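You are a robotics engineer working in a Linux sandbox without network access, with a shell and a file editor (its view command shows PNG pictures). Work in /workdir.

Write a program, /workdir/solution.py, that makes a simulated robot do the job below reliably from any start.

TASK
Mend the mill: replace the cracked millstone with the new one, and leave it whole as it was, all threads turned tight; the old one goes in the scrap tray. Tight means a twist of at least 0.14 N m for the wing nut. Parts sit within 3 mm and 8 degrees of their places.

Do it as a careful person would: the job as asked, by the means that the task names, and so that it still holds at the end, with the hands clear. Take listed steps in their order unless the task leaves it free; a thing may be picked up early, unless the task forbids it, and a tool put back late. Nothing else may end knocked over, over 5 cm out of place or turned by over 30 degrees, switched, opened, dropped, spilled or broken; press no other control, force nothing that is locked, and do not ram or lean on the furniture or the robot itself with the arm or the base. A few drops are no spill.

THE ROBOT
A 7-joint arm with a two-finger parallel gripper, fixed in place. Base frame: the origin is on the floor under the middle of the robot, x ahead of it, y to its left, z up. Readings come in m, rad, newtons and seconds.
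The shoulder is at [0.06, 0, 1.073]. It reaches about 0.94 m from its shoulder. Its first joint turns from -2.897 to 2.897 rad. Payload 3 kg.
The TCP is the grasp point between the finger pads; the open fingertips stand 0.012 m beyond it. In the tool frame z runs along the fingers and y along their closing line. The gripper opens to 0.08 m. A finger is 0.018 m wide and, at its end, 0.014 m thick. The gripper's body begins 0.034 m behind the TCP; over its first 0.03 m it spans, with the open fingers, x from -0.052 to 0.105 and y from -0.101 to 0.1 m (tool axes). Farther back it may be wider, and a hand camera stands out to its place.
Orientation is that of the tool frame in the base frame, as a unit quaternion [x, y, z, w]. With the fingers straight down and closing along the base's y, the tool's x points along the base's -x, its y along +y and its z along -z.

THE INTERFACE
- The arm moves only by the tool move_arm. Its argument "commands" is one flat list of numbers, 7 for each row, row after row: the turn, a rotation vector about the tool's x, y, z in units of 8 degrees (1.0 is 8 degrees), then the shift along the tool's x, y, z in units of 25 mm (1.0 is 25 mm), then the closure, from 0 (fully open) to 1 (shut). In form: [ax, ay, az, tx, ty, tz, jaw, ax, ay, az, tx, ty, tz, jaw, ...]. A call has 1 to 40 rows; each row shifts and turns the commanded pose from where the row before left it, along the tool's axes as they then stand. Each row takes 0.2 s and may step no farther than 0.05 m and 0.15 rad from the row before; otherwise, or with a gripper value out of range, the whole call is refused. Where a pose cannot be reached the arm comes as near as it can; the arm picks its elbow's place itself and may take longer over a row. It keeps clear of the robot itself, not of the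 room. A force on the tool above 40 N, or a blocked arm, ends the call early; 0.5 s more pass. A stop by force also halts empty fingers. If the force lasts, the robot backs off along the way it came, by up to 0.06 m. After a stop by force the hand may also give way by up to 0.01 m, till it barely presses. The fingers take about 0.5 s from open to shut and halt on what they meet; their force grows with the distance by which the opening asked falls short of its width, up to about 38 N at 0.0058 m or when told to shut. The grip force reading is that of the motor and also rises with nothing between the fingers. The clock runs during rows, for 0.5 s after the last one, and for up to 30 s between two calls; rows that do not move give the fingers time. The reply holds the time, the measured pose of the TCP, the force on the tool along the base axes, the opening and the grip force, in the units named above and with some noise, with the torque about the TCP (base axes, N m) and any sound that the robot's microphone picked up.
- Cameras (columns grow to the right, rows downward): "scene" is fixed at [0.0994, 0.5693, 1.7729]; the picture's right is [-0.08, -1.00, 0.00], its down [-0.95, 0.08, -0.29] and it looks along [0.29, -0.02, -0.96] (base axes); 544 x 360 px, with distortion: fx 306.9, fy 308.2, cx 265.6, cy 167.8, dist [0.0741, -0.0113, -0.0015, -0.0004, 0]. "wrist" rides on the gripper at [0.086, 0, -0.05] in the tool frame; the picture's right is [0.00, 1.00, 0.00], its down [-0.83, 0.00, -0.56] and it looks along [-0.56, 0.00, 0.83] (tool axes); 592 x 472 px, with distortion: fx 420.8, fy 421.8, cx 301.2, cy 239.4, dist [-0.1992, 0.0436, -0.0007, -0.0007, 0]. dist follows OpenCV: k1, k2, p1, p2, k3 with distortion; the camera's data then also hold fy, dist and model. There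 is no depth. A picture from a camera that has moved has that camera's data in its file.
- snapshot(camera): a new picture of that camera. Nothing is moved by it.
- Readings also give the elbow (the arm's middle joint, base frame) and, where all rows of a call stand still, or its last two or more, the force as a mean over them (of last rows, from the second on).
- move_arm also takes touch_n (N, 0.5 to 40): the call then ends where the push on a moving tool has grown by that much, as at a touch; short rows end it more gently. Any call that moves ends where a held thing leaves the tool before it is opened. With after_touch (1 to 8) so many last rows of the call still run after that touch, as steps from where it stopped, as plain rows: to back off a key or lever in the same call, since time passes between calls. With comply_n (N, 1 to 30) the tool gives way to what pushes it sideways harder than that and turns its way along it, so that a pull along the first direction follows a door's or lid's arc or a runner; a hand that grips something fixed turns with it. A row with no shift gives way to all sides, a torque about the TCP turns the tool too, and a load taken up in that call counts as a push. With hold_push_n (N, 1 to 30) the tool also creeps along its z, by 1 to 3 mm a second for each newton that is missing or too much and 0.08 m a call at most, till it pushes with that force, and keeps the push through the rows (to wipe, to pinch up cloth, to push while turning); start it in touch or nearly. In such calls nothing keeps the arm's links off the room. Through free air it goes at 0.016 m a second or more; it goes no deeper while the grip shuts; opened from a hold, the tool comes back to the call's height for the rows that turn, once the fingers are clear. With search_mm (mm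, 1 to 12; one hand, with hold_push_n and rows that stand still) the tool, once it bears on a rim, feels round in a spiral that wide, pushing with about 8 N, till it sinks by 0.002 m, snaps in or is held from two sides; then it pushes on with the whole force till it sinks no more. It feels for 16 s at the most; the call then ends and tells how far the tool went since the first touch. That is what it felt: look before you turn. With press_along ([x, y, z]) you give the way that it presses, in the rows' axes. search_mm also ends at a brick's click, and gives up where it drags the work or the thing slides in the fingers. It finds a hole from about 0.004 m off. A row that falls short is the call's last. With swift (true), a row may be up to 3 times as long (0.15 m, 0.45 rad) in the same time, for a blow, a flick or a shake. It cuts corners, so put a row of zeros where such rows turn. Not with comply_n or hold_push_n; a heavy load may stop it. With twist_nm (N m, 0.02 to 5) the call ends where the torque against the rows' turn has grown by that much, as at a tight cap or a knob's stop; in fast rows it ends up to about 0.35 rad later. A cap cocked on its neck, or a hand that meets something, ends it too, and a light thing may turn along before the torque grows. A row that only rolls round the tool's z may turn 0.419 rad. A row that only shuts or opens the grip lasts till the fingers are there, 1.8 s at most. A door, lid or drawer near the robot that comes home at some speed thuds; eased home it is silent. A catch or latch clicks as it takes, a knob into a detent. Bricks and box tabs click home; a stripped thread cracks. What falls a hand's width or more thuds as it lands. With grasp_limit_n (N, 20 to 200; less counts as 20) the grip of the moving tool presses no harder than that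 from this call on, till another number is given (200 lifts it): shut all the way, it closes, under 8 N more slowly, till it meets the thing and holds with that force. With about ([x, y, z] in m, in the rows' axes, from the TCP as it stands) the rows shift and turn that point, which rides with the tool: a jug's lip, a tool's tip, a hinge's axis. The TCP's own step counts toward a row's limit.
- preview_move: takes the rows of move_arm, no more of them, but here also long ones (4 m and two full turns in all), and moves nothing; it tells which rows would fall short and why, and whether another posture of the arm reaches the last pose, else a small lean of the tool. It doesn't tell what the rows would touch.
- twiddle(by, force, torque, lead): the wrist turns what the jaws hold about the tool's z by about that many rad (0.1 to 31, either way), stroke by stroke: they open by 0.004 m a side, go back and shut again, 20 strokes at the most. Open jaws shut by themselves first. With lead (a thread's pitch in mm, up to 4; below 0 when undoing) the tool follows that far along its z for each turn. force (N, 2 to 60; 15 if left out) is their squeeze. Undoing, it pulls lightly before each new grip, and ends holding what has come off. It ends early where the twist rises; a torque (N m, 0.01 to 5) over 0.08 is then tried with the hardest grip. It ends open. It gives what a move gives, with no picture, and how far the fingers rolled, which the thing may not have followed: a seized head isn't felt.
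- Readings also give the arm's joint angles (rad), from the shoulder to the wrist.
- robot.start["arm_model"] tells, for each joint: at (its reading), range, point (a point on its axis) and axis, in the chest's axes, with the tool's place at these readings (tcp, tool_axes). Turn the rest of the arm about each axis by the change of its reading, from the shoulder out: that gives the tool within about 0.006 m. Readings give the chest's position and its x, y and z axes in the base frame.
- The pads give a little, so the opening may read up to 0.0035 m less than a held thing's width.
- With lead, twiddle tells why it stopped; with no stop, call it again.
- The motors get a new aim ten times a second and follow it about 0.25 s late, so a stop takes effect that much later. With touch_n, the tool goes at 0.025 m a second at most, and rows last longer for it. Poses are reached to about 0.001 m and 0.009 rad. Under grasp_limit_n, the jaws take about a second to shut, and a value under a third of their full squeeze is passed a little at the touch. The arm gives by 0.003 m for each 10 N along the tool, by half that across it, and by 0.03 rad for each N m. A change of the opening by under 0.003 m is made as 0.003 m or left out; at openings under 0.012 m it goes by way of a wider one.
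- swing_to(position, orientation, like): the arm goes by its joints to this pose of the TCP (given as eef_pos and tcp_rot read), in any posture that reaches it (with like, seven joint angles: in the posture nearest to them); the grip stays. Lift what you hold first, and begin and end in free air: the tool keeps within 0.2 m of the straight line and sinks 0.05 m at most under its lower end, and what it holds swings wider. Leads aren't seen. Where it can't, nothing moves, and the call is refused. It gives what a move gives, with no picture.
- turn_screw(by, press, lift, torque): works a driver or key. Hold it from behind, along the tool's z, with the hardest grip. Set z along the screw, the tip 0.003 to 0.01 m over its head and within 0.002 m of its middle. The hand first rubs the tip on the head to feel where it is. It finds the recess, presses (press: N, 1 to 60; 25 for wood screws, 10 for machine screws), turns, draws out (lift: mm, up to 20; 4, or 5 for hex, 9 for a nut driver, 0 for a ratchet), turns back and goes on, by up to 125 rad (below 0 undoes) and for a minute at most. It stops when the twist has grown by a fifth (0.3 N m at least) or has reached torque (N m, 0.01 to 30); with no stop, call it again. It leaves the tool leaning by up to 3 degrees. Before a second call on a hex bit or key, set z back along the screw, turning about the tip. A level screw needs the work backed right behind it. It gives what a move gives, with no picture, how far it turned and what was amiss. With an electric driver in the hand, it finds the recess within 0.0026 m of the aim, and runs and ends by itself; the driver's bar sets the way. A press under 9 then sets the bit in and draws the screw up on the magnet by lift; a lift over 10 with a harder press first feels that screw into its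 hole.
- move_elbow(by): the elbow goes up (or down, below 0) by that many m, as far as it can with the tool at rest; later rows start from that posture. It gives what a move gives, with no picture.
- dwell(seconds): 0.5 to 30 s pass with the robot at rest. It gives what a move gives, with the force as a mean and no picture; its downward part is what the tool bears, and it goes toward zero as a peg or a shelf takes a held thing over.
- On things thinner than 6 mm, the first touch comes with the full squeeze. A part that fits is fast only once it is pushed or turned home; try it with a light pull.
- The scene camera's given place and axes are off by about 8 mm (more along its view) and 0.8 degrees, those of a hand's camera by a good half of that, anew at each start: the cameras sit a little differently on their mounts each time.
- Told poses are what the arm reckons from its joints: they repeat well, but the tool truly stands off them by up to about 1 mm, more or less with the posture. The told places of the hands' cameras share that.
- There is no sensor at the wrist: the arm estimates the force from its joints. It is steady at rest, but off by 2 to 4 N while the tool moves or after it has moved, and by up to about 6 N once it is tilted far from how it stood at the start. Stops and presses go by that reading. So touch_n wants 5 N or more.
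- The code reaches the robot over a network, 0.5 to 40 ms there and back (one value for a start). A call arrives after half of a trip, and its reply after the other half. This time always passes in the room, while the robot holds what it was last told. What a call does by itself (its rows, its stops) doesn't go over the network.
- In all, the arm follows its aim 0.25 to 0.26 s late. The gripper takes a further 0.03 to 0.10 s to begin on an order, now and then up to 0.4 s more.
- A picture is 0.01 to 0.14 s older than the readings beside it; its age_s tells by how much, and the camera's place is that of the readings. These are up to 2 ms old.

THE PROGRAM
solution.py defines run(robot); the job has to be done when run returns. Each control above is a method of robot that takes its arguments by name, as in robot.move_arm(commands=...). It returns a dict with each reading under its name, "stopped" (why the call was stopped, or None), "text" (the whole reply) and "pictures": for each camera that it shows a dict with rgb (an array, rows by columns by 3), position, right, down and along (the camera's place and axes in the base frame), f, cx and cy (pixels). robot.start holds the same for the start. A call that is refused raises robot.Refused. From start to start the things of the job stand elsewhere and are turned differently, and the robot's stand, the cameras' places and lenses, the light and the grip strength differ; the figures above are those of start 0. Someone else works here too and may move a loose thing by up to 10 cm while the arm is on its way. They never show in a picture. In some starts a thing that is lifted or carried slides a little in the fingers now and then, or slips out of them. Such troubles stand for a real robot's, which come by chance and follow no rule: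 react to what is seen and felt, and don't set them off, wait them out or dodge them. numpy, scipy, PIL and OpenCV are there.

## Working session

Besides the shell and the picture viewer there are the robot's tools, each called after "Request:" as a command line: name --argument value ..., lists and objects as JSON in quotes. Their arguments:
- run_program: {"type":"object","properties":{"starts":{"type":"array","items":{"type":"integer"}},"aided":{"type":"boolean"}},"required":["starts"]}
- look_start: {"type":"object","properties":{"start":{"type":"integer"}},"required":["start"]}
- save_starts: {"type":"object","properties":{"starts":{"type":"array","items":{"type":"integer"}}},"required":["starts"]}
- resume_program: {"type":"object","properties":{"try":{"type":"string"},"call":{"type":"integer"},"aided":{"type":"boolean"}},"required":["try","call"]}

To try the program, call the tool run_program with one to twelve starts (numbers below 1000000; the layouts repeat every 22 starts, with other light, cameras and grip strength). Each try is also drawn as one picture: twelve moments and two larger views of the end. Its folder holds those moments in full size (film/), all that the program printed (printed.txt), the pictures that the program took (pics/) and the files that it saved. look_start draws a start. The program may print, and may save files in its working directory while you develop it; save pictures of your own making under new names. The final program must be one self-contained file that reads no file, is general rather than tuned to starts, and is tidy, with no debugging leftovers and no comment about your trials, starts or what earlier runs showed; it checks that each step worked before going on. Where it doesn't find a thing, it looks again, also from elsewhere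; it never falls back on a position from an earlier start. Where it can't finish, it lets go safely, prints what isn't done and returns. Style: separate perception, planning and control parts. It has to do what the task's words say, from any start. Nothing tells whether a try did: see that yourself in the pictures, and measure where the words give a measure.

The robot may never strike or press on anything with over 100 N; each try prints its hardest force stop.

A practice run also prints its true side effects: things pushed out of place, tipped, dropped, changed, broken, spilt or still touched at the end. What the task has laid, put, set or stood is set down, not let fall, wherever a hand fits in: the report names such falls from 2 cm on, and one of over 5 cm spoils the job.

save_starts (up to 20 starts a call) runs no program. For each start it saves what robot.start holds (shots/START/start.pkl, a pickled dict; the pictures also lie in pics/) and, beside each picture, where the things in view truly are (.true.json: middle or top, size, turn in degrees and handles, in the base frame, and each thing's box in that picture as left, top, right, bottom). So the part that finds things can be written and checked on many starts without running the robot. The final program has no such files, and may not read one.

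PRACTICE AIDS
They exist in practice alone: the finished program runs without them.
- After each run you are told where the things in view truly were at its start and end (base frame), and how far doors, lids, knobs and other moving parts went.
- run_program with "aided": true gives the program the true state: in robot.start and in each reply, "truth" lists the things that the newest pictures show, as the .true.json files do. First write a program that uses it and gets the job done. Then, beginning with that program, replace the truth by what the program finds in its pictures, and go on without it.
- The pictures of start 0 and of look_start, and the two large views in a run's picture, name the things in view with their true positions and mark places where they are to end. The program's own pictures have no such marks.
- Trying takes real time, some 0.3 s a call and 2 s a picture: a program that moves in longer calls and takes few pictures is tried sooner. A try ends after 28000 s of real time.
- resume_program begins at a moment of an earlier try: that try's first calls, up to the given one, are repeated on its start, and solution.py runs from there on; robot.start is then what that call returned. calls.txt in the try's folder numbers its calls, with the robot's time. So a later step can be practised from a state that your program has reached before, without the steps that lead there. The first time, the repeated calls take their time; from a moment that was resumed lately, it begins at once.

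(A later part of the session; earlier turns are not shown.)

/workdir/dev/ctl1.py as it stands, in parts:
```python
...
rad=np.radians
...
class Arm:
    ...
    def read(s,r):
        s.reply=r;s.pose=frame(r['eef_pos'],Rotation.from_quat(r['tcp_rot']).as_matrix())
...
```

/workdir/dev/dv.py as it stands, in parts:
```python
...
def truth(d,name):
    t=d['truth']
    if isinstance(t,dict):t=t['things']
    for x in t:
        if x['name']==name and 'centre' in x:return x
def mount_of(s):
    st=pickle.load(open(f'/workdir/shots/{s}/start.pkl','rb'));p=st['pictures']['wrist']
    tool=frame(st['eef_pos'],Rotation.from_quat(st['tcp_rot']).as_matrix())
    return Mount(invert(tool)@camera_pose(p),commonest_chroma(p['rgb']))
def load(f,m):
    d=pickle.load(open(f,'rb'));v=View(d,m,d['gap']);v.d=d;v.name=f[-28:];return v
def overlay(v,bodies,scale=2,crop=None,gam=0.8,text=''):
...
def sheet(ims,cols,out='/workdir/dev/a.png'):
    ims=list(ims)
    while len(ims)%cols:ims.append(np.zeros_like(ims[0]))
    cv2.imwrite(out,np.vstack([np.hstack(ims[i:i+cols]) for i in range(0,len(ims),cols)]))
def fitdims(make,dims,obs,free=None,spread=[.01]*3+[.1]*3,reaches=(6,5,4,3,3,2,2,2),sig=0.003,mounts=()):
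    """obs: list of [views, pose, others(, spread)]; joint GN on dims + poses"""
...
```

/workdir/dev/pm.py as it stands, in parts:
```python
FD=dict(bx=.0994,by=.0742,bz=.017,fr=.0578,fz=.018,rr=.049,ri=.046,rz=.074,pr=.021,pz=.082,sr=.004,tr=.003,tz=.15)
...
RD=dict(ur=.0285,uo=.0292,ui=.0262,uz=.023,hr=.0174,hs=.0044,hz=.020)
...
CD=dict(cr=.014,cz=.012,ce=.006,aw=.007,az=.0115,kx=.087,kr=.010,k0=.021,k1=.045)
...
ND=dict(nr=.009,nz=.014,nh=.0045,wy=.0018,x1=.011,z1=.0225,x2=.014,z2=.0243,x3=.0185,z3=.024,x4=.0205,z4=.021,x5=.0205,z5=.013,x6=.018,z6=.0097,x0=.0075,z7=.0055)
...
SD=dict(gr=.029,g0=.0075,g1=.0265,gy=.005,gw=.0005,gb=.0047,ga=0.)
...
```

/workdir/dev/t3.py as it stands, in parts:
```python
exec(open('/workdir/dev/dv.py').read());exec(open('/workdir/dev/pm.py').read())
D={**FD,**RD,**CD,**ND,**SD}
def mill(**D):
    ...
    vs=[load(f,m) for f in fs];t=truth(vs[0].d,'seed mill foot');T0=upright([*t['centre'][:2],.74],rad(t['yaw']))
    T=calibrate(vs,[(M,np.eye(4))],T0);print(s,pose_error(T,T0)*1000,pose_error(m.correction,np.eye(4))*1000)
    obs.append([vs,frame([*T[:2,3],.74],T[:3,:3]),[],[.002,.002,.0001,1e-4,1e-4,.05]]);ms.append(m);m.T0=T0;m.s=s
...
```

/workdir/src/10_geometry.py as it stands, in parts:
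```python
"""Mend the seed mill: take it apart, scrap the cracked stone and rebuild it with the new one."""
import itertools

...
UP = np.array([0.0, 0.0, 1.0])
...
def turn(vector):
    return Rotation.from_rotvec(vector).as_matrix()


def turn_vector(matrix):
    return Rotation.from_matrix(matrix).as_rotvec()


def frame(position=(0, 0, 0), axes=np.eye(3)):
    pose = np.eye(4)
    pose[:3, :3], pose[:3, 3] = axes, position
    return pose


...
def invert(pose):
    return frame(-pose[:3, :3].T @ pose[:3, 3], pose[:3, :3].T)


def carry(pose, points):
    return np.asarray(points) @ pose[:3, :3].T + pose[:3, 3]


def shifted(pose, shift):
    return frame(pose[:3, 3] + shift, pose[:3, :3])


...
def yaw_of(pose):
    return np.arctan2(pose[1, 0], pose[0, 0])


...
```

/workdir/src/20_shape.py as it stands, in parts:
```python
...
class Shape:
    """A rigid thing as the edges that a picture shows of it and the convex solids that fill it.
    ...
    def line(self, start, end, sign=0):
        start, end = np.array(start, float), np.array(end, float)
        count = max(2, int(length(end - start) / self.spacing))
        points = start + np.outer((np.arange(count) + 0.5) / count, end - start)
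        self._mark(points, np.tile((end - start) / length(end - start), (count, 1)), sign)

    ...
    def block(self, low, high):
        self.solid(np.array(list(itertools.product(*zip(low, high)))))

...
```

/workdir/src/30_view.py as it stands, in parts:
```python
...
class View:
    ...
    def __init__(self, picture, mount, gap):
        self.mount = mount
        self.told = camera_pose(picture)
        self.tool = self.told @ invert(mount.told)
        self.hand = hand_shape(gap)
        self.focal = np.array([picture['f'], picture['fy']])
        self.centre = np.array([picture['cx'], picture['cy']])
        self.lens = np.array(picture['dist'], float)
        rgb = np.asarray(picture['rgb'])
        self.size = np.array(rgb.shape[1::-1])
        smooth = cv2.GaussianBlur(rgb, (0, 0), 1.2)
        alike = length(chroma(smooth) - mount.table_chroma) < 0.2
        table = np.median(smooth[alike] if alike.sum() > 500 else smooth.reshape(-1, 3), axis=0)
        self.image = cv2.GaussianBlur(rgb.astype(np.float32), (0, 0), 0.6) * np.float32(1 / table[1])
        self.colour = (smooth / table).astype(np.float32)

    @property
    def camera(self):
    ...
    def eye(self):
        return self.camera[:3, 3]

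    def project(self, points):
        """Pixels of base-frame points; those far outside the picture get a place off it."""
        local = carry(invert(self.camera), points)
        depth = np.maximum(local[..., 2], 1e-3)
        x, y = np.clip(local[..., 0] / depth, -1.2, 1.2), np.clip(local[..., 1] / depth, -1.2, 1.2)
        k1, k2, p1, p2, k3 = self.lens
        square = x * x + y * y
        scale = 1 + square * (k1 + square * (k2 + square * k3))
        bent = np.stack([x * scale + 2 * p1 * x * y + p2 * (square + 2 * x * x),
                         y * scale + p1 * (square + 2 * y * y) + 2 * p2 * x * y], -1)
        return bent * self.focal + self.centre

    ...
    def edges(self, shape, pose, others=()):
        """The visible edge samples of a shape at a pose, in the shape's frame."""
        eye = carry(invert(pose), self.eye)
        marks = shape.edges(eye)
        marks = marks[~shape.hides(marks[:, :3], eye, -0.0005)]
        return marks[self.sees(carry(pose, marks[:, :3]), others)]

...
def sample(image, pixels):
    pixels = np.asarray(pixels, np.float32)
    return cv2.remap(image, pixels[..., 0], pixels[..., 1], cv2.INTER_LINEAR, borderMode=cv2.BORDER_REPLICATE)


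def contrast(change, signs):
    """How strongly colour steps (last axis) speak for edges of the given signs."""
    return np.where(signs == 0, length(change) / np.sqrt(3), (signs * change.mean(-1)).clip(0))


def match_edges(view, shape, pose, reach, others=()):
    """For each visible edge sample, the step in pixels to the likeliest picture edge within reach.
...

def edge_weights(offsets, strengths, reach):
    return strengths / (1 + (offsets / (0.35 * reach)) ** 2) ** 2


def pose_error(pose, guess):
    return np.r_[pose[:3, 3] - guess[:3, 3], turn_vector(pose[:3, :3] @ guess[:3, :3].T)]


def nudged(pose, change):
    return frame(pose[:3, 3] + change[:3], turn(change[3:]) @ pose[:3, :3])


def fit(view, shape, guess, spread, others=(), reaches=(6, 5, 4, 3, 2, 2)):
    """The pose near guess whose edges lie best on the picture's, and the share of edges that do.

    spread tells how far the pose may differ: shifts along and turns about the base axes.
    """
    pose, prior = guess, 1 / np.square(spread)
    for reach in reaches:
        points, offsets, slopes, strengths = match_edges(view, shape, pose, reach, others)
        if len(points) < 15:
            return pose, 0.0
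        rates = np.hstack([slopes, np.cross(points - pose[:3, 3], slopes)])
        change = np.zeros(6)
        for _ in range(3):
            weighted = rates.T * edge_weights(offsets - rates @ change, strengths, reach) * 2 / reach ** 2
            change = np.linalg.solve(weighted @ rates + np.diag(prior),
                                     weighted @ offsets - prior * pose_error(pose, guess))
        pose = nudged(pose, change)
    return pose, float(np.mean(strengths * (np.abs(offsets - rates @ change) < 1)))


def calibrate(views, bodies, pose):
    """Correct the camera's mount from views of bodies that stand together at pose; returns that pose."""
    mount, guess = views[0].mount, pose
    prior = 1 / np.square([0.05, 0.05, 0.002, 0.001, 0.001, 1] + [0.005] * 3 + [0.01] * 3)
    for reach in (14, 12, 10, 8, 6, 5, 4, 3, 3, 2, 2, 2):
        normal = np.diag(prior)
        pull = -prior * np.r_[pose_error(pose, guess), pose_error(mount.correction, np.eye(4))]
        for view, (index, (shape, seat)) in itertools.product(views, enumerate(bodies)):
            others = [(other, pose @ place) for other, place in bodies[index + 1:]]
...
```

View /workdir/dev/a.png

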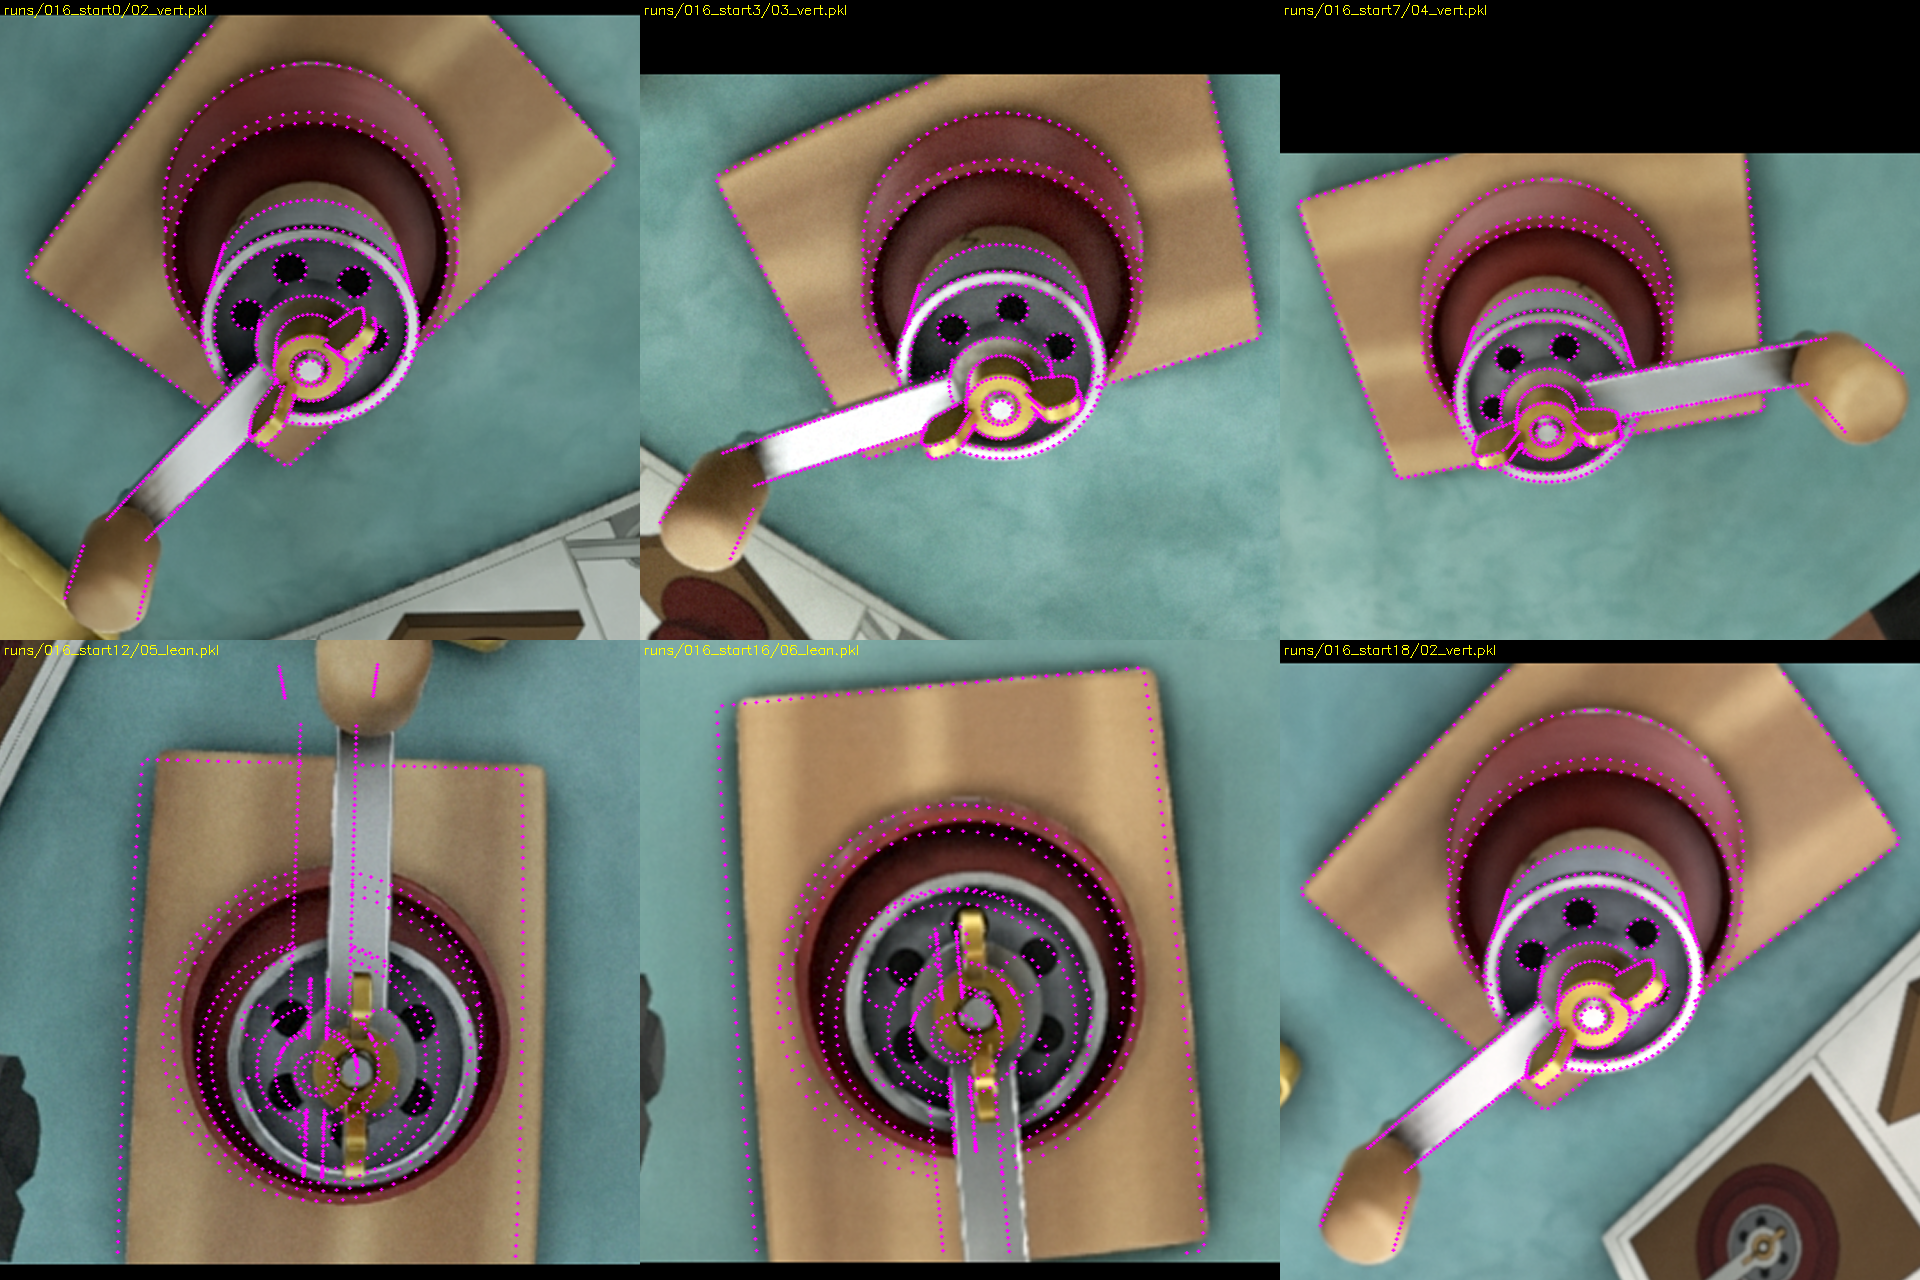

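```bash
cd /workdir; python - <<'E'
s=open('src/30_view.py').read()
i=s.index('def edge_weights')
s=s[:i]+'''def edge_weights(offsets, strengths, reach):
    return strengths / (1 + (offsets / (0.35 * reach)) ** 2) ** 2


Sighting = collections.namedtuple('Sighting', 'pose quality information')


def fit(view, shape, guess, spread, others=(), start=None, reaches=(5, 4, 3, 2, 2)):
    """The pose near guess whose edges lie best on the picture's; its quality is the share that do.

    spread tells how far the pose may differ: shifts along and turns about the base axes.
    """
    pose, prior = guess if start is None else start, 1 / np.square(spread)
    for reach in reaches:
        points, offsets, slopes, strengths = match_edges(view, shape, pose, reach, others)
        if len(points) < 20:
            return Sighting(pose, 0.0, np.diag(prior))
        rates = np.hstack([slopes, np.cross(points - pose[:3, 3], slopes)])
        change = np.zeros(6)
        for _ in range(3):
            weighted = rates.T * edge_weights(offsets - rates @ change, strengths, reach) * 4 / reach ** 2
            information = weighted @ rates + np.diag(prior)
            change = np.linalg.solve(information, weighted @ offsets - prior * pose_error(pose, guess))
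        pose = nudged(pose, change)
    return Sighting(pose, float(np.mean(strengths * (np.abs(offsets - rates @ change) < 1.2))), information)


def slide(view, shape, pose, spread, others):
    """Slide a shape's outline over the picture; returns (score, pose) for the places where it matches."""
    marks = view.edges(shape, pose, others)
    if len(marks) < 20:
        return []
    marks = marks[np.linspace(0, len(marks) - 1, min(len(marks), 240)).astype(int)]
    points = carry(pose, marks[:, :3])
    pixels, normals = view.normals(points, marks[:, 3:6] @ pose[:3, :3].T)
    middle = points.mean(0)
    rates = (view.project(middle + 1e-4 * np.eye(3)) - view.project(middle)).T / 1e-4 * spread[:3]
    radius = 2.5 * np.linalg.norm(rates, 2)
    step = int(np.clip(radius / 14, 2, 4))
    axis = np.arange(-(radius // step) - 1, radius // step + 2) * step
    grid = np.stack(np.meshgrid(axis, axis), -1).reshape(-1, 2)
    across, down = (sample(gradient, pixels + grid[:, None]) for gradient in view.gradients(step))
    strength = contrast(across * normals[:, :1] + down * normals[:, 1:], marks[:, 6])
    scores = (strength / (strength + 0.08)).mean(1).astype(np.float32)
    peaks = np.flatnonzero(scores >= cv2.dilate(scores.reshape(len(axis), -1), np.ones((3, 3))).ravel())
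    back = np.linalg.pinv(rates) * np.array(spread[:3])[:, None]
    return [(scores[peak], shifted(pose, back @ grid[peak])) for peak in peaks[np.argsort(-scores[peaks])[:3]]]


def locate(view, shape, guesses, spread, others=(), tries=3):
    """The best sighting of a shape that lies within spread of one of the guessed poses."""
    places = [(score, start, guess) for guess in guesses
              for score, start in slide(view, shape, guess, spread, others)]
    places.sort(key=lambda place: -place[0])
    sightings = [fit(view, shape, guess, spread, others, start) for _, start, guess in places[:tries]]
    return max(sightings, key=lambda seen: seen.quality, default=Sighting(guesses[0], 0.0, None))


def calibrate(views, sightings, guess):
    """Correct the camera's mount so that sightings of one standing thing agree; returns its pose."""
    mount = views[0].mount
    information = np.diag(1 / np.square([0.05, 0.05, 0.001, 0.001, 0.001, 1] + [0.005] * 3 + [0.01] * 3))
    pull = -information @ np.r_[np.zeros(6), pose_error(mount.correction, np.eye(4))]
    for view, seen in zip(views, sightings):
        axes = view.told[:3, :3]
        lever = np.cross(axes.T, seen.pose[:3, 3] - view.eye).T
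        rates = np.hstack([np.eye(6), -np.block([[axes, lever], [np.zeros((3, 3)), axes]])])
        weight = np.linalg.inv(np.linalg.inv(seen.information) + np.diag(np.square([0.0003] * 3 + [0.002] * 3)))
        information += rates.T @ weight @ rates
        pull += rates.T @ weight @ pose_error(seen.pose, guess)
    change = np.linalg.solve(information, pull)
    mount.correction = nudged(mount.correction, change[6:])
    return nudged(guess, change[:6])


'''
s=s.replace('''        self.colour = (smooth / table).astype(np.float32)
''','''        self.colour = (smooth / table).astype(np.float32)
        self._gradients = {}
''')
s=s.replace('''    def project(self''','''    def gradients(self, step):
        """The colour's change across and down the picture, over about step pixels."""
        if step not in self._gradients:
            smooth = cv2.GaussianBlur(self.image, (0, 0), 0.55 * step)
            self._gradients[step] = [cv2.Sobel(smooth, -1, *order, scale=step / 8) for order in ((1, 0), (0, 1))]
        return self._gradients[step]

    def project(self''')
open('src/30_view.py','w').write(s)
s=open('src/10_geometry.py').read()
s=s.replace('import itertools','import collections\nimport itertools')
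s+='''def pose_error(pose, guess):
    return np.r_[pose[:3, 3] - guess[:3, 3], turn_vector(pose[:3, :3] @ guess[:3, :3].T)]


def nudged(pose, change):
    return frame(pose[:3, 3] + change[:3], turn(change[3:]) @ pose[:3, :3])


'''
open('src/10_geometry.py','w').write(s)
s=open('dev/t3.py').read()
s=s.replace("    T=calibrate(vs,[(M,np.eye(4))],T0);","""    T=T0;t0=time.time()
    for it in range(2):
        S=[locate(v,M,[T],[.006]*3+[.02]*3) for v in vs];T=calibrate(vs,S,frame([*T[:2,3],.74],turn(UP*yaw_of(T))));print('   q',np.round([x.quality for x in S],2),time.time()-t0)
    for x in S:print('      ',np.round(pose_error(x.pose,T)*1000,1),np.round(np.sqrt(np.diag(np.linalg.inv(x.information)))*1000,2)) if s in(0,9) else 0
    """)
s=s.replace("D={**FD,**RD,**CD,**ND,**SD}","D=pickle.load(open('dev/cal.pkl','rb'))[0]")
open('dev/t3.py','w').write(s)
E
export OMP_NUM_THREADS=1 OPENBLAS_NUM_THREADS=1; time python dev/t3.py
```

```text
   q [0.79 0.82 0.83 0.9  0.9 ] 0.7252087593078613
   q [0.8  0.82 0.82 0.9  0.9 ] 1.3944218158721924
       [-0.1 -0.2  0.3  0.3 -0.3  0.1] [0.1  0.08 0.17 0.65 0.88 1.17]
       [-0.1  0.   0.   1.   1.5 -0.6] [0.1  0.11 0.16 0.81 0.76 1.2 ]
       [-0.1 -0.1 -0.2  1.5  1.2  0.4] [0.11 0.09 0.15 0.75 0.85 1.13]
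       [ 0.1  0.2 -0.2  1.1 -0.7  0.4] [0.09 0.08 0.19 0.66 0.77 1.05]
       [ 0.1  0.1  0.1  0.9 -0.4 -0.4] [0.08 0.08 0.18 0.69 0.72 1.26]
0 [-0.4666 -0.4138 -0.2388  1.0482  0.2884  8.4723] [-1.1035  1.02   -5.7992  2.3513  8.2951 -5.7784]
   q [0.85 0.82 0.85 0.86 0.88] 0.7101638317108154
   q [0.85 0.82 0.85 0.87 0.87] 1.3967995643615723
3 [-0.3802  0.546   0.203   1.4163 -0.0496  1.4984] [ 0.4033 -3.5997  3.0289 -3.2952 -1.1816  0.6079]
   q [0.74 0.84 0.77 0.85 0.88] 0.714716911315918
   q [0.74 0.84 0.77 0.85 0.88] 1.417771339416504
7 [ 0.7341  0.2944 -0.0683  0.3656 -0.3839  4.0927] [ 0.4932  5.0424  2.1798  8.6012 -3.2315  0.1737]
   q [0.84 0.85 0.87 0.9  0.9 ] 0.7532930374145508
   q [0.84 0.85 0.87 0.9  0.89] 1.4508256912231445
12 [-0.3186 -1.4878 -0.6387  0.1218 -0.3424  2.9171] [-7.0607  3.1245  7.8595  3.2223 -3.6424 -5.1292]
   q [0.82 0.83 0.51 0.9  0.91] 0.7750110626220703
   q [0.81 0.84 0.79 0.91 0.91] 1.4521608352661133
16 [ 0.6223 -0.9644 -0.0068 -1.3463 -0.8722 -7.0802] [ -4.4406   3.3981 -12.2413  -3.8087  -2.4258   8.4231]
   q [0.8  0.83 0.82 0.85 0.89] 0.737189769744873
   q [0.8  0.84 0.82 0.86 0.89] 1.4428050518035889
18 [-0.6717  1.2981  0.1686  1.3715 -0.0938 -4.366 ] [ 0.8027  0.9034 -5.0109  0.5802  8.7121 -1.8127]
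   q [0.89 0.83 0.91 0.81 0.69] 0.7763650417327881
   q [0.89 0.83 0.91 0.81 0.69] 1.475024938583374
       [-0.5  0.4  0.5  1.5  0.3  1.3] [0.18 0.12 0.28 1.   1.32 1.71]
       [ 0.2 -0.2  0.2 -1.8 -1.  -1.8] [0.09 0.07 0.13 0.59 0.82 1.14]
       [ 0.1 -0.3 -0.1 -0.7  1.8 -0.9] [0.07 0.08 0.15 0.65 0.61 0.92]
       [-0.  -0.   0.  -1.4  0.6 -0.3] [0.09 0.11 0.15 0.9  0.68 1.22]
       [-0.   0.3 -0.3 -0.5 -0.2  2.8] [0.16 0.09 0.1  0.73 1.22 1.68]
9 [-0.6436 -0.2433 -0.9328 -0.7473  0.2887 10.0862] [  0.3202   2.2159  -1.8328 -10.8763   4.3714  -5.9784]
bx=0.09969(0.09) by=0.07458(0.07) bz=0.01483(0.22) fr=0.05782(0.07) fz=0.02287(0.40) rr=0.04881(0.04) ri=0.04566(0.04) rz=0.07333(0.14) tr=0.00304(0.04) ur=0.02905(0.04) uo=0.02908(0.02) ui=0.02607(0.03) uz=0.02605(0.07) hr=0.01744(0.04) hs=0.00433(0.03) hz=0.02173(0.11) cr=0.01407(0.02) cz=0.01188(0.11) aw=0.00692(0.02) az=0.01013(0.08) kx=0.08672(0.09) kr=0.01099(0.06) nr=0.00901(0.02) nz=0.01210(0.08) nh=0.00488(0.03) wy=0.00195(0.02)
0 [-0.399  -0.5037 -0.035   1.0629  0.2991  9.1271] [-1.1291  1.1358 -5.9578  2.885   8.3918 -6.1437]
3 [-0.374   0.4644  0.0456  1.4425 -0.053   1.4749] [ 0.4841 -3.5957  3.0529 -2.8163 -1.2591 -0.0028]
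7 [ 0.7731  0.2719 -0.0759  0.3707 -0.3941  3.0761] [ 0.4605  4.9101  2.3358  8.3719 -3.1069  0.4613]
12 [-0.3639 -1.5096 -0.2187  0.1217 -0.3481  2.9478] [-6.9028  3.2894  7.7166  3.6872 -4.2713 -5.1975]
16 [ 0.5721 -0.8528  0.0176 -1.3704 -0.8896 -7.3967] [ -4.3379   3.3846 -12.384   -3.6852  -2.7303   8.7422]
18 [-0.6795  1.2215  0.0625  1.3929 -0.0975 -4.4466] [ 0.8775  0.7925 -5.0691  0.6021  8.4986 -1.5116]
9 [-0.3814 -0.0562 -0.3252 -0.7629  0.2787  7.2103] [  0.6704   2.1918  -2.5793 -12.3879   3.4589  -3.4722]
real	0m18.659s
user	0m18.165s
sys	0m0.676s
```

View /workdir/dev/a.png

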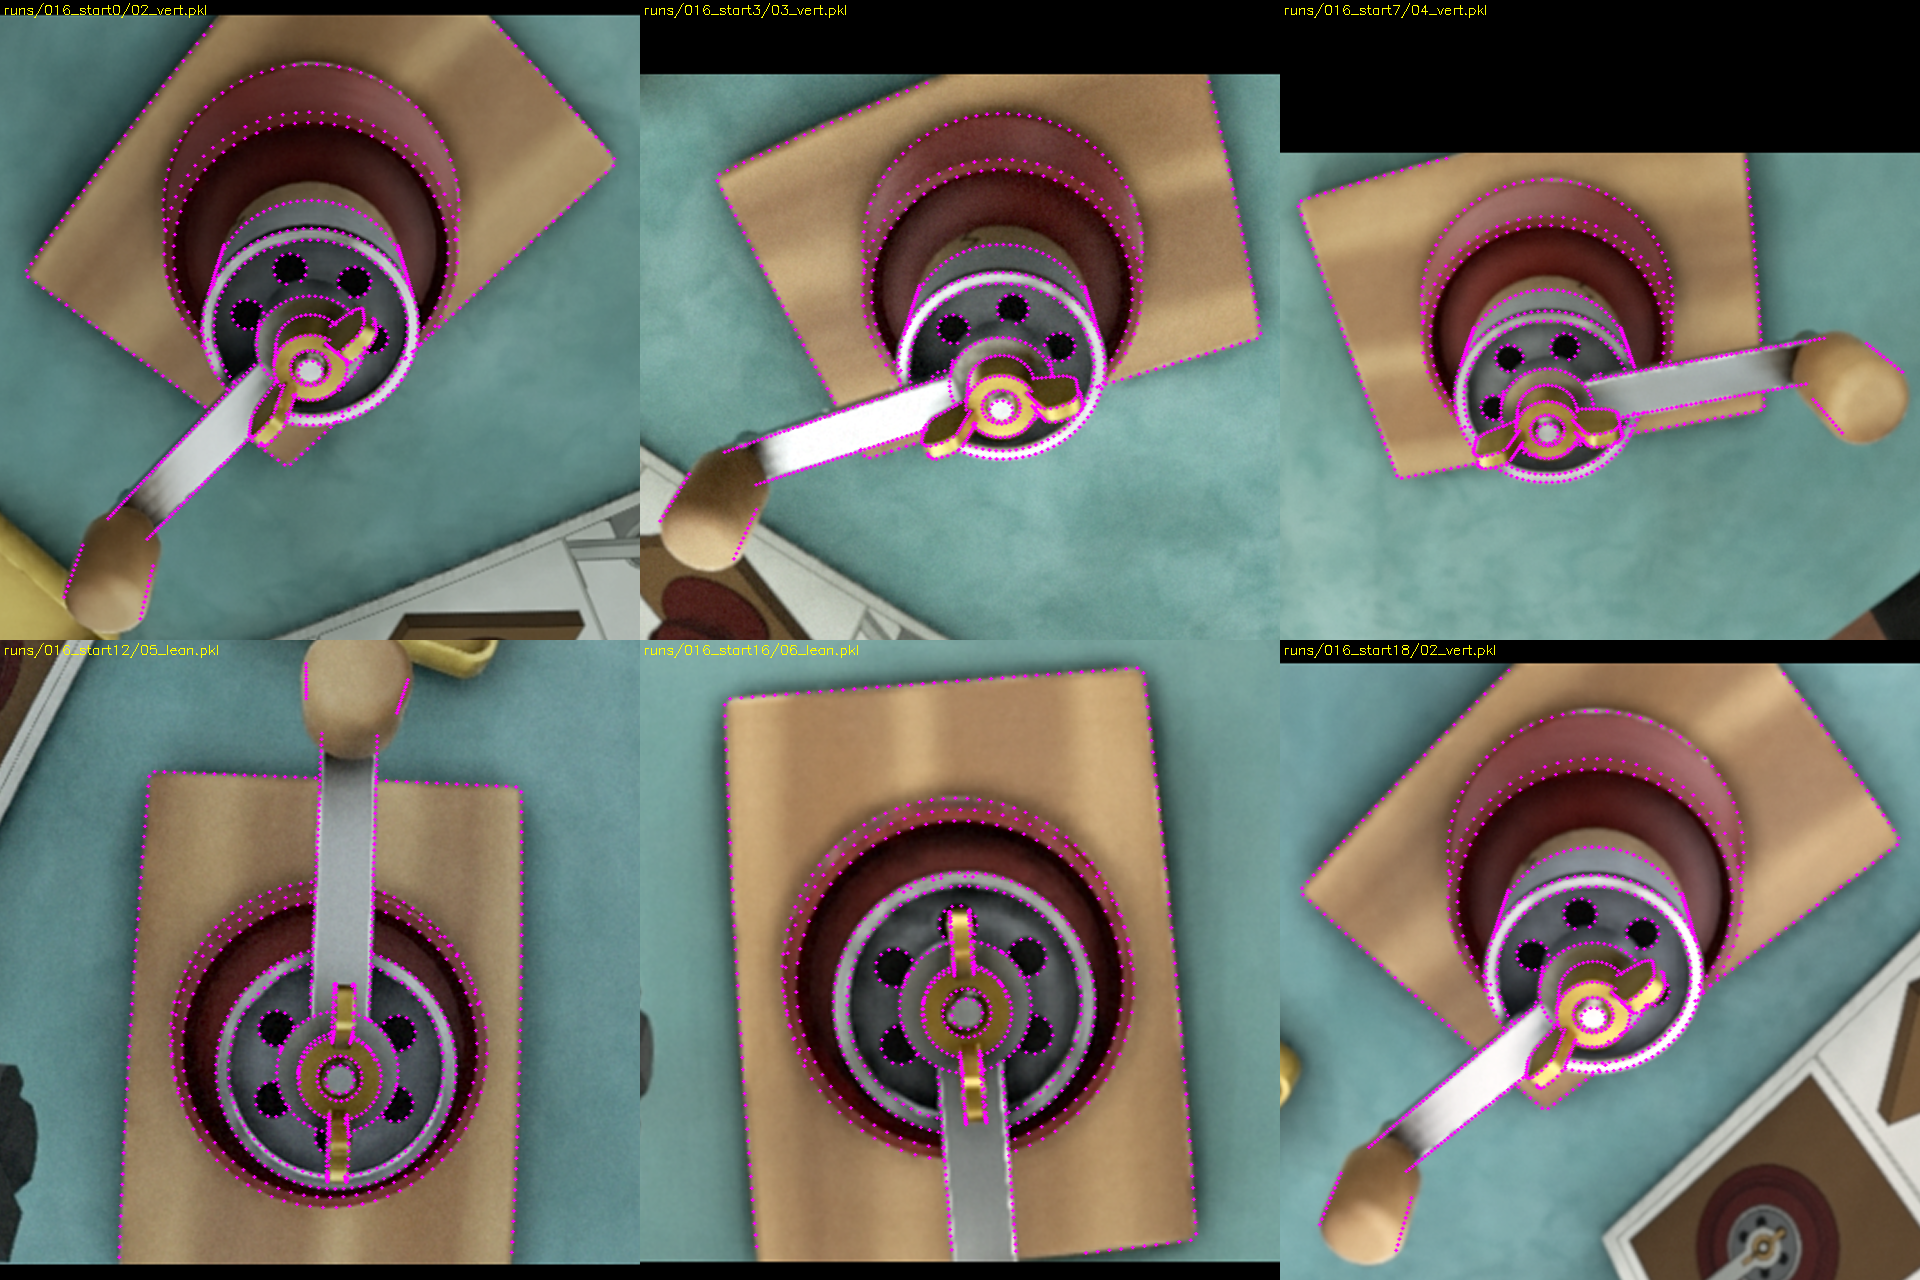

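```bash
cd /workdir; cat > dev/t4.py <<'E'
exec(open('/workdir/dev/dv.py').read());exec(open('/workdir/dev/pm.py').read())
D,C=pickle.load(open('dev/cal.pkl','rb'))
def M(s):
    m=mount_of(s);m.correction=C[s][0];return m
def fing(gap,fx=.009,fy=.0095,z0=-.0055,z1=.009):
    s=Shape(.001)
    for sd in(-1,1):
        y=sd*(gap/2+fy);y2=sd*(gap/2+.003)
        s.line([fx,y,z0],[fx,y,z1]);s.line([fx,y,z1],[fx,y2,z1]);s.line([fx,y,z0],[fx,y2,z0]);s.line([fx,y,z0],[-fx,y,z0]);s.line([-fx,y,z0],[-fx,y2,z0])
    return s
ims=[]
for s in (0,3,7,12,16,18,9):
    v=load(f'runs/016_start{s}/03_vert.pkl' if s!=9 else 'runs/003_start9/01_mill.pkl',M(s));v.hand=Shape(1)
    F=fing(v.d['gap']);x=locate(v,F,[v.tool],[.002]*3+[.002]*3);print(s,round(x.quality,2),np.round((invert(v.tool)@x.pose)[:3,3]*1000,2))
    if s==16:ims.append(overlay(v,[(F,x.pose)],crop=480))
m=M(9)
def tpose(v,name,mid):
    t=truth(v.d,name);R=turn(UP*rad(t['yaw']));return frame(np.array(t['centre'])-R@mid,R)
def job(make,name,mid,files,free,others=()):
    global D
    obs=[]
    for f in files:
        v=load(glob.glob('runs/'+f+'*.pkl')[0],m);T=tpose(v,name,mid);x=locate(v,make(**D),[T],[.002]*3+[.04]*3)
        obs.append([[v],x.pose,[],[.002]*3+[.04]*3]);v.T=T
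    for o in obs:
        o[1]=frame([*o[1][:2,3],o[0][0].T[2,3]],o[1][:3,:3]);o[3]=[.002,.002,.0005,.04,.04,.04]
    D=fitdims(make,D,obs,free=free.split(),reaches=(5,4,3,3,2,2))
    for o in obs:
        v=o[0][0];x=fit(v,make(**D),o[1],[.003]*3+[.05]*3);print('  ',v.name,'q %.2f'%x.quality,np.round(pose_error(x.pose,v.T)*[1e3,1e3,1e3,57,57,57],1),np.round(np.sqrt(np.diag(np.linalg.inv(x.information)))*[1e3,1e3,1e3,57,57,57],2))
    for o in obs[:3]:ims.append(overlay(o[0][0],[(make(**D),o[1])],crop=480))
job(stone,'new millstone',[0,0,.01],['003_start9/06','013_start9/03','013_start9/00','003_start9/07','013_start9/01','013_start9/04'],'gr gy gw gb ga')
job(runner,'runner stone',[0,0,.014],['008_start9/13','013_start9/13','013_start9/10','013_start9/11','013_start9/15'],'ur uo ui uz hr hs hz')
job(crank,'mill crank',[.0415,0,.024],['008_start9/07','008_start9/05','014_start9/00','008_start9/03','008_start9/08','013_start9/04'],'cr cz ce aw az kx kr')
job(nut,'wing nut',[0,0,.012],['014_start9/05','007_start9/00','014_start9/07','007_start9/02','013_start9/10','014_start9/06'],'nr nz nh wy x0 x1 z1 x2 z2 x3 z3 x4 z4 x5 z5 x6 z6 z7')
pickle.dump((D,C),open('dev/cal2.pkl','wb'))
sheet(ims[1:],4)
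E
export OMP_NUM_THREADS=1 OPENBLAS_NUM_THREADS=1; time python dev/t4.py
```

```text
0 0.72 [-0.18 -0.25  2.01]
3 0.83 [-0.37  0.32  1.92]
7 0.46 [-0.95 -0.57  1.61]
12 0.72 [-0.33 -0.07  1.62]
16 0.58 [-0.63  0.29  1.04]
18 0.69 [-0.27  0.28  2.14]
9 0.72 [-0.01  0.06  1.78]
gr=0.02874(0.06) gy=0.00606(0.03) gw=0.00055(0.01) gb=0.00470(3.00) ga=-0.00055(0.16)
   runs/003_start9/06_new.pkl q 0.99 [-0.7 -0.5  0.7 -0.2 -0.2  1.7] [0.11 0.06 0.14 0.17 0.16 0.09]
   ns/013_start9/03_liftnew.pkl q 1.00 [-0.7  0.1 -0.2  0.2  1.3  1.3] [0.14 0.16 0.14 0.49 0.42 0.08]
   runs/013_start9/00_look.pkl q 1.00 [-1.1  0.3  0.4  0.1  0.3  1.3] [0.17 0.18 0.22 0.52 0.51 0.08]
   uns/003_start9/07_newtop.pkl q 0.97 [-1.7  0.2 -0.5 -0.3 -0.   1.7] [0.1  0.11 0.19 0.35 0.28 0.08]
   runs/013_start9/01_atnew.pkl q 1.00 [-0.9  0.2 -0.1  0.1  0.4  1.3] [0.12 0.14 0.11 0.42 0.35 0.07]
   runs/013_start9/04_over.pkl q 0.98 [-0.1  0.3 -0.5  1.3  0.2  1.7] [0.16 0.19 0.17 0.59 0.46 0.08]
ur=0.02902(0.30) uo=0.02888(0.15) ui=0.02629(0.15) uz=0.02621(0.52) hr=0.01737(0.10) hs=0.00449(0.03) hz=0.02158(0.54)
   runs/008_start9/13_left.pkl q 0.79 [-1.4 -0.6 -0.1 -0.2 -0.   0.1] [0.15 0.1  0.16 0.24 0.18 0.23]
   runs/013_start9/13_lift.pkl q 0.91 [-0.8  1.2  0.1  1.3  0.3 -0. ] [0.27 0.41 0.14 1.04 0.74 0.18]
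   runs/013_start9/10_look.pkl q 0.69 [-0.9 -0.7  0.7 -2.2  0.2  0.2] [0.29 0.14 0.21 0.34 0.77 0.19]
   s/013_start9/11_atrunner.pkl q 0.96 [-1.   0.4  0.2  1.1  0.6  0. ] [0.21 0.4  0.11 1.01 0.6  0.16]
   runs/013_start9/15_over.pkl q 0.91 [-0.3  0.8  0.3  1.3  0.2  0.1] [0.26 0.41 0.13 1.03 0.71 0.18]
cr=0.01403(0.10) cz=0.01066(0.64) ce=0.00576(0.06) aw=0.00693(0.07) az=0.00995(0.76) kx=0.08583(0.56) kr=0.01186(0.10)
   runs/008_start9/07_left.pkl q 0.89 [ 0.5  0.3 -0.3  0.2 -1.8 -0.3] [0.24 0.06 0.44 0.3  0.91 0.08]
   runs/008_start9/05_over.pkl q 0.86 [ 0.7  1.2 -0.9  0.6 -1.3 -0.1] [0.13 0.06 0.12 0.38 0.38 0.08]
   runs/014_start9/00_crank.pkl q 0.91 [ 0.6 -0.3 -0.1  0.1 -1.4 -0.4] [0.23 0.05 0.39 0.26 0.79 0.07]
   runs/008_start9/03_lift.pkl q 0.87 [-0.1 -0.2  0.2  0.1 -0.8  0.2] [0.09 0.1  0.12 0.36 0.35 0.07]
   runs/008_start9/08_top.pkl q 0.89 [-0.1 -0.7 -0.7 -0.8 -0.7  0. ] [0.61 0.87 1.19 0.91 0.66 0.47]
   runs/013_start9/04_over.pkl q 0.88 [-0.2  0.1  0.8 -2.1 -0.9  0.3] [0.6  0.8  1.25 1.08 0.7  0.43]
nr=0.00897(0.05) nz=0.01181(0.12) nh=0.00491(0.06) wy=0.00193(0.03) x0=0.00741(0.35) x1=0.01096(0.55) z1=0.02284(0.77) x2=0.01332(1.07) z2=0.02433(0.45) x3=0.01820(0.99) z3=0.02336(0.80) x4=0.02045(0.39) z4=0.02098(0.73) x5=0.01983(0.42) z5=0.01263(0.92) x6=0.01759(1.72) z6=0.00974(1.55) z7=0.00429(0.80)
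   runs/014_start9/05_nut.pkl q 0.91 [-0.6 -0.1  0.1  0.3 -0.5  0.6] [0.33 0.25 0.5  0.49 0.6  0.14]
   ns/007_start9/00_nutheld.pkl q 0.78 [ 0.5 -0.4 -0.5 -0.3  0.7 -0.5] [0.22 0.35 0.29 0.41 0.29 0.19]
   runs/014_start9/07_nut.pkl q 0.80 [ 0.4 -0.1 -0.  -0.   0.2  0.3] [0.23 0.27 0.25 0.29 0.32 0.15]
   ns/007_start9/02_nutleft.pkl q 0.84 [-0.8 -0.1 -0.2  0.3  0.5  0.3] [0.26 0.34 0.54 0.48 0.54 0.23]
   runs/013_start9/10_look.pkl q 0.81 [0.2 0.6 0.5 0.4 0.3 0.3] [0.5  0.3  0.86 0.63 0.71 0.19]
   runs/014_start9/06_nut.pkl q 0.79 [-1.5 -0.2 -0.1 -0.1 -0.   0.2] [0.34 0.25 0.27 0.35 0.43 0.12]
real	0m2.909s
user	0m2.815s
sys	0m0.131s
```

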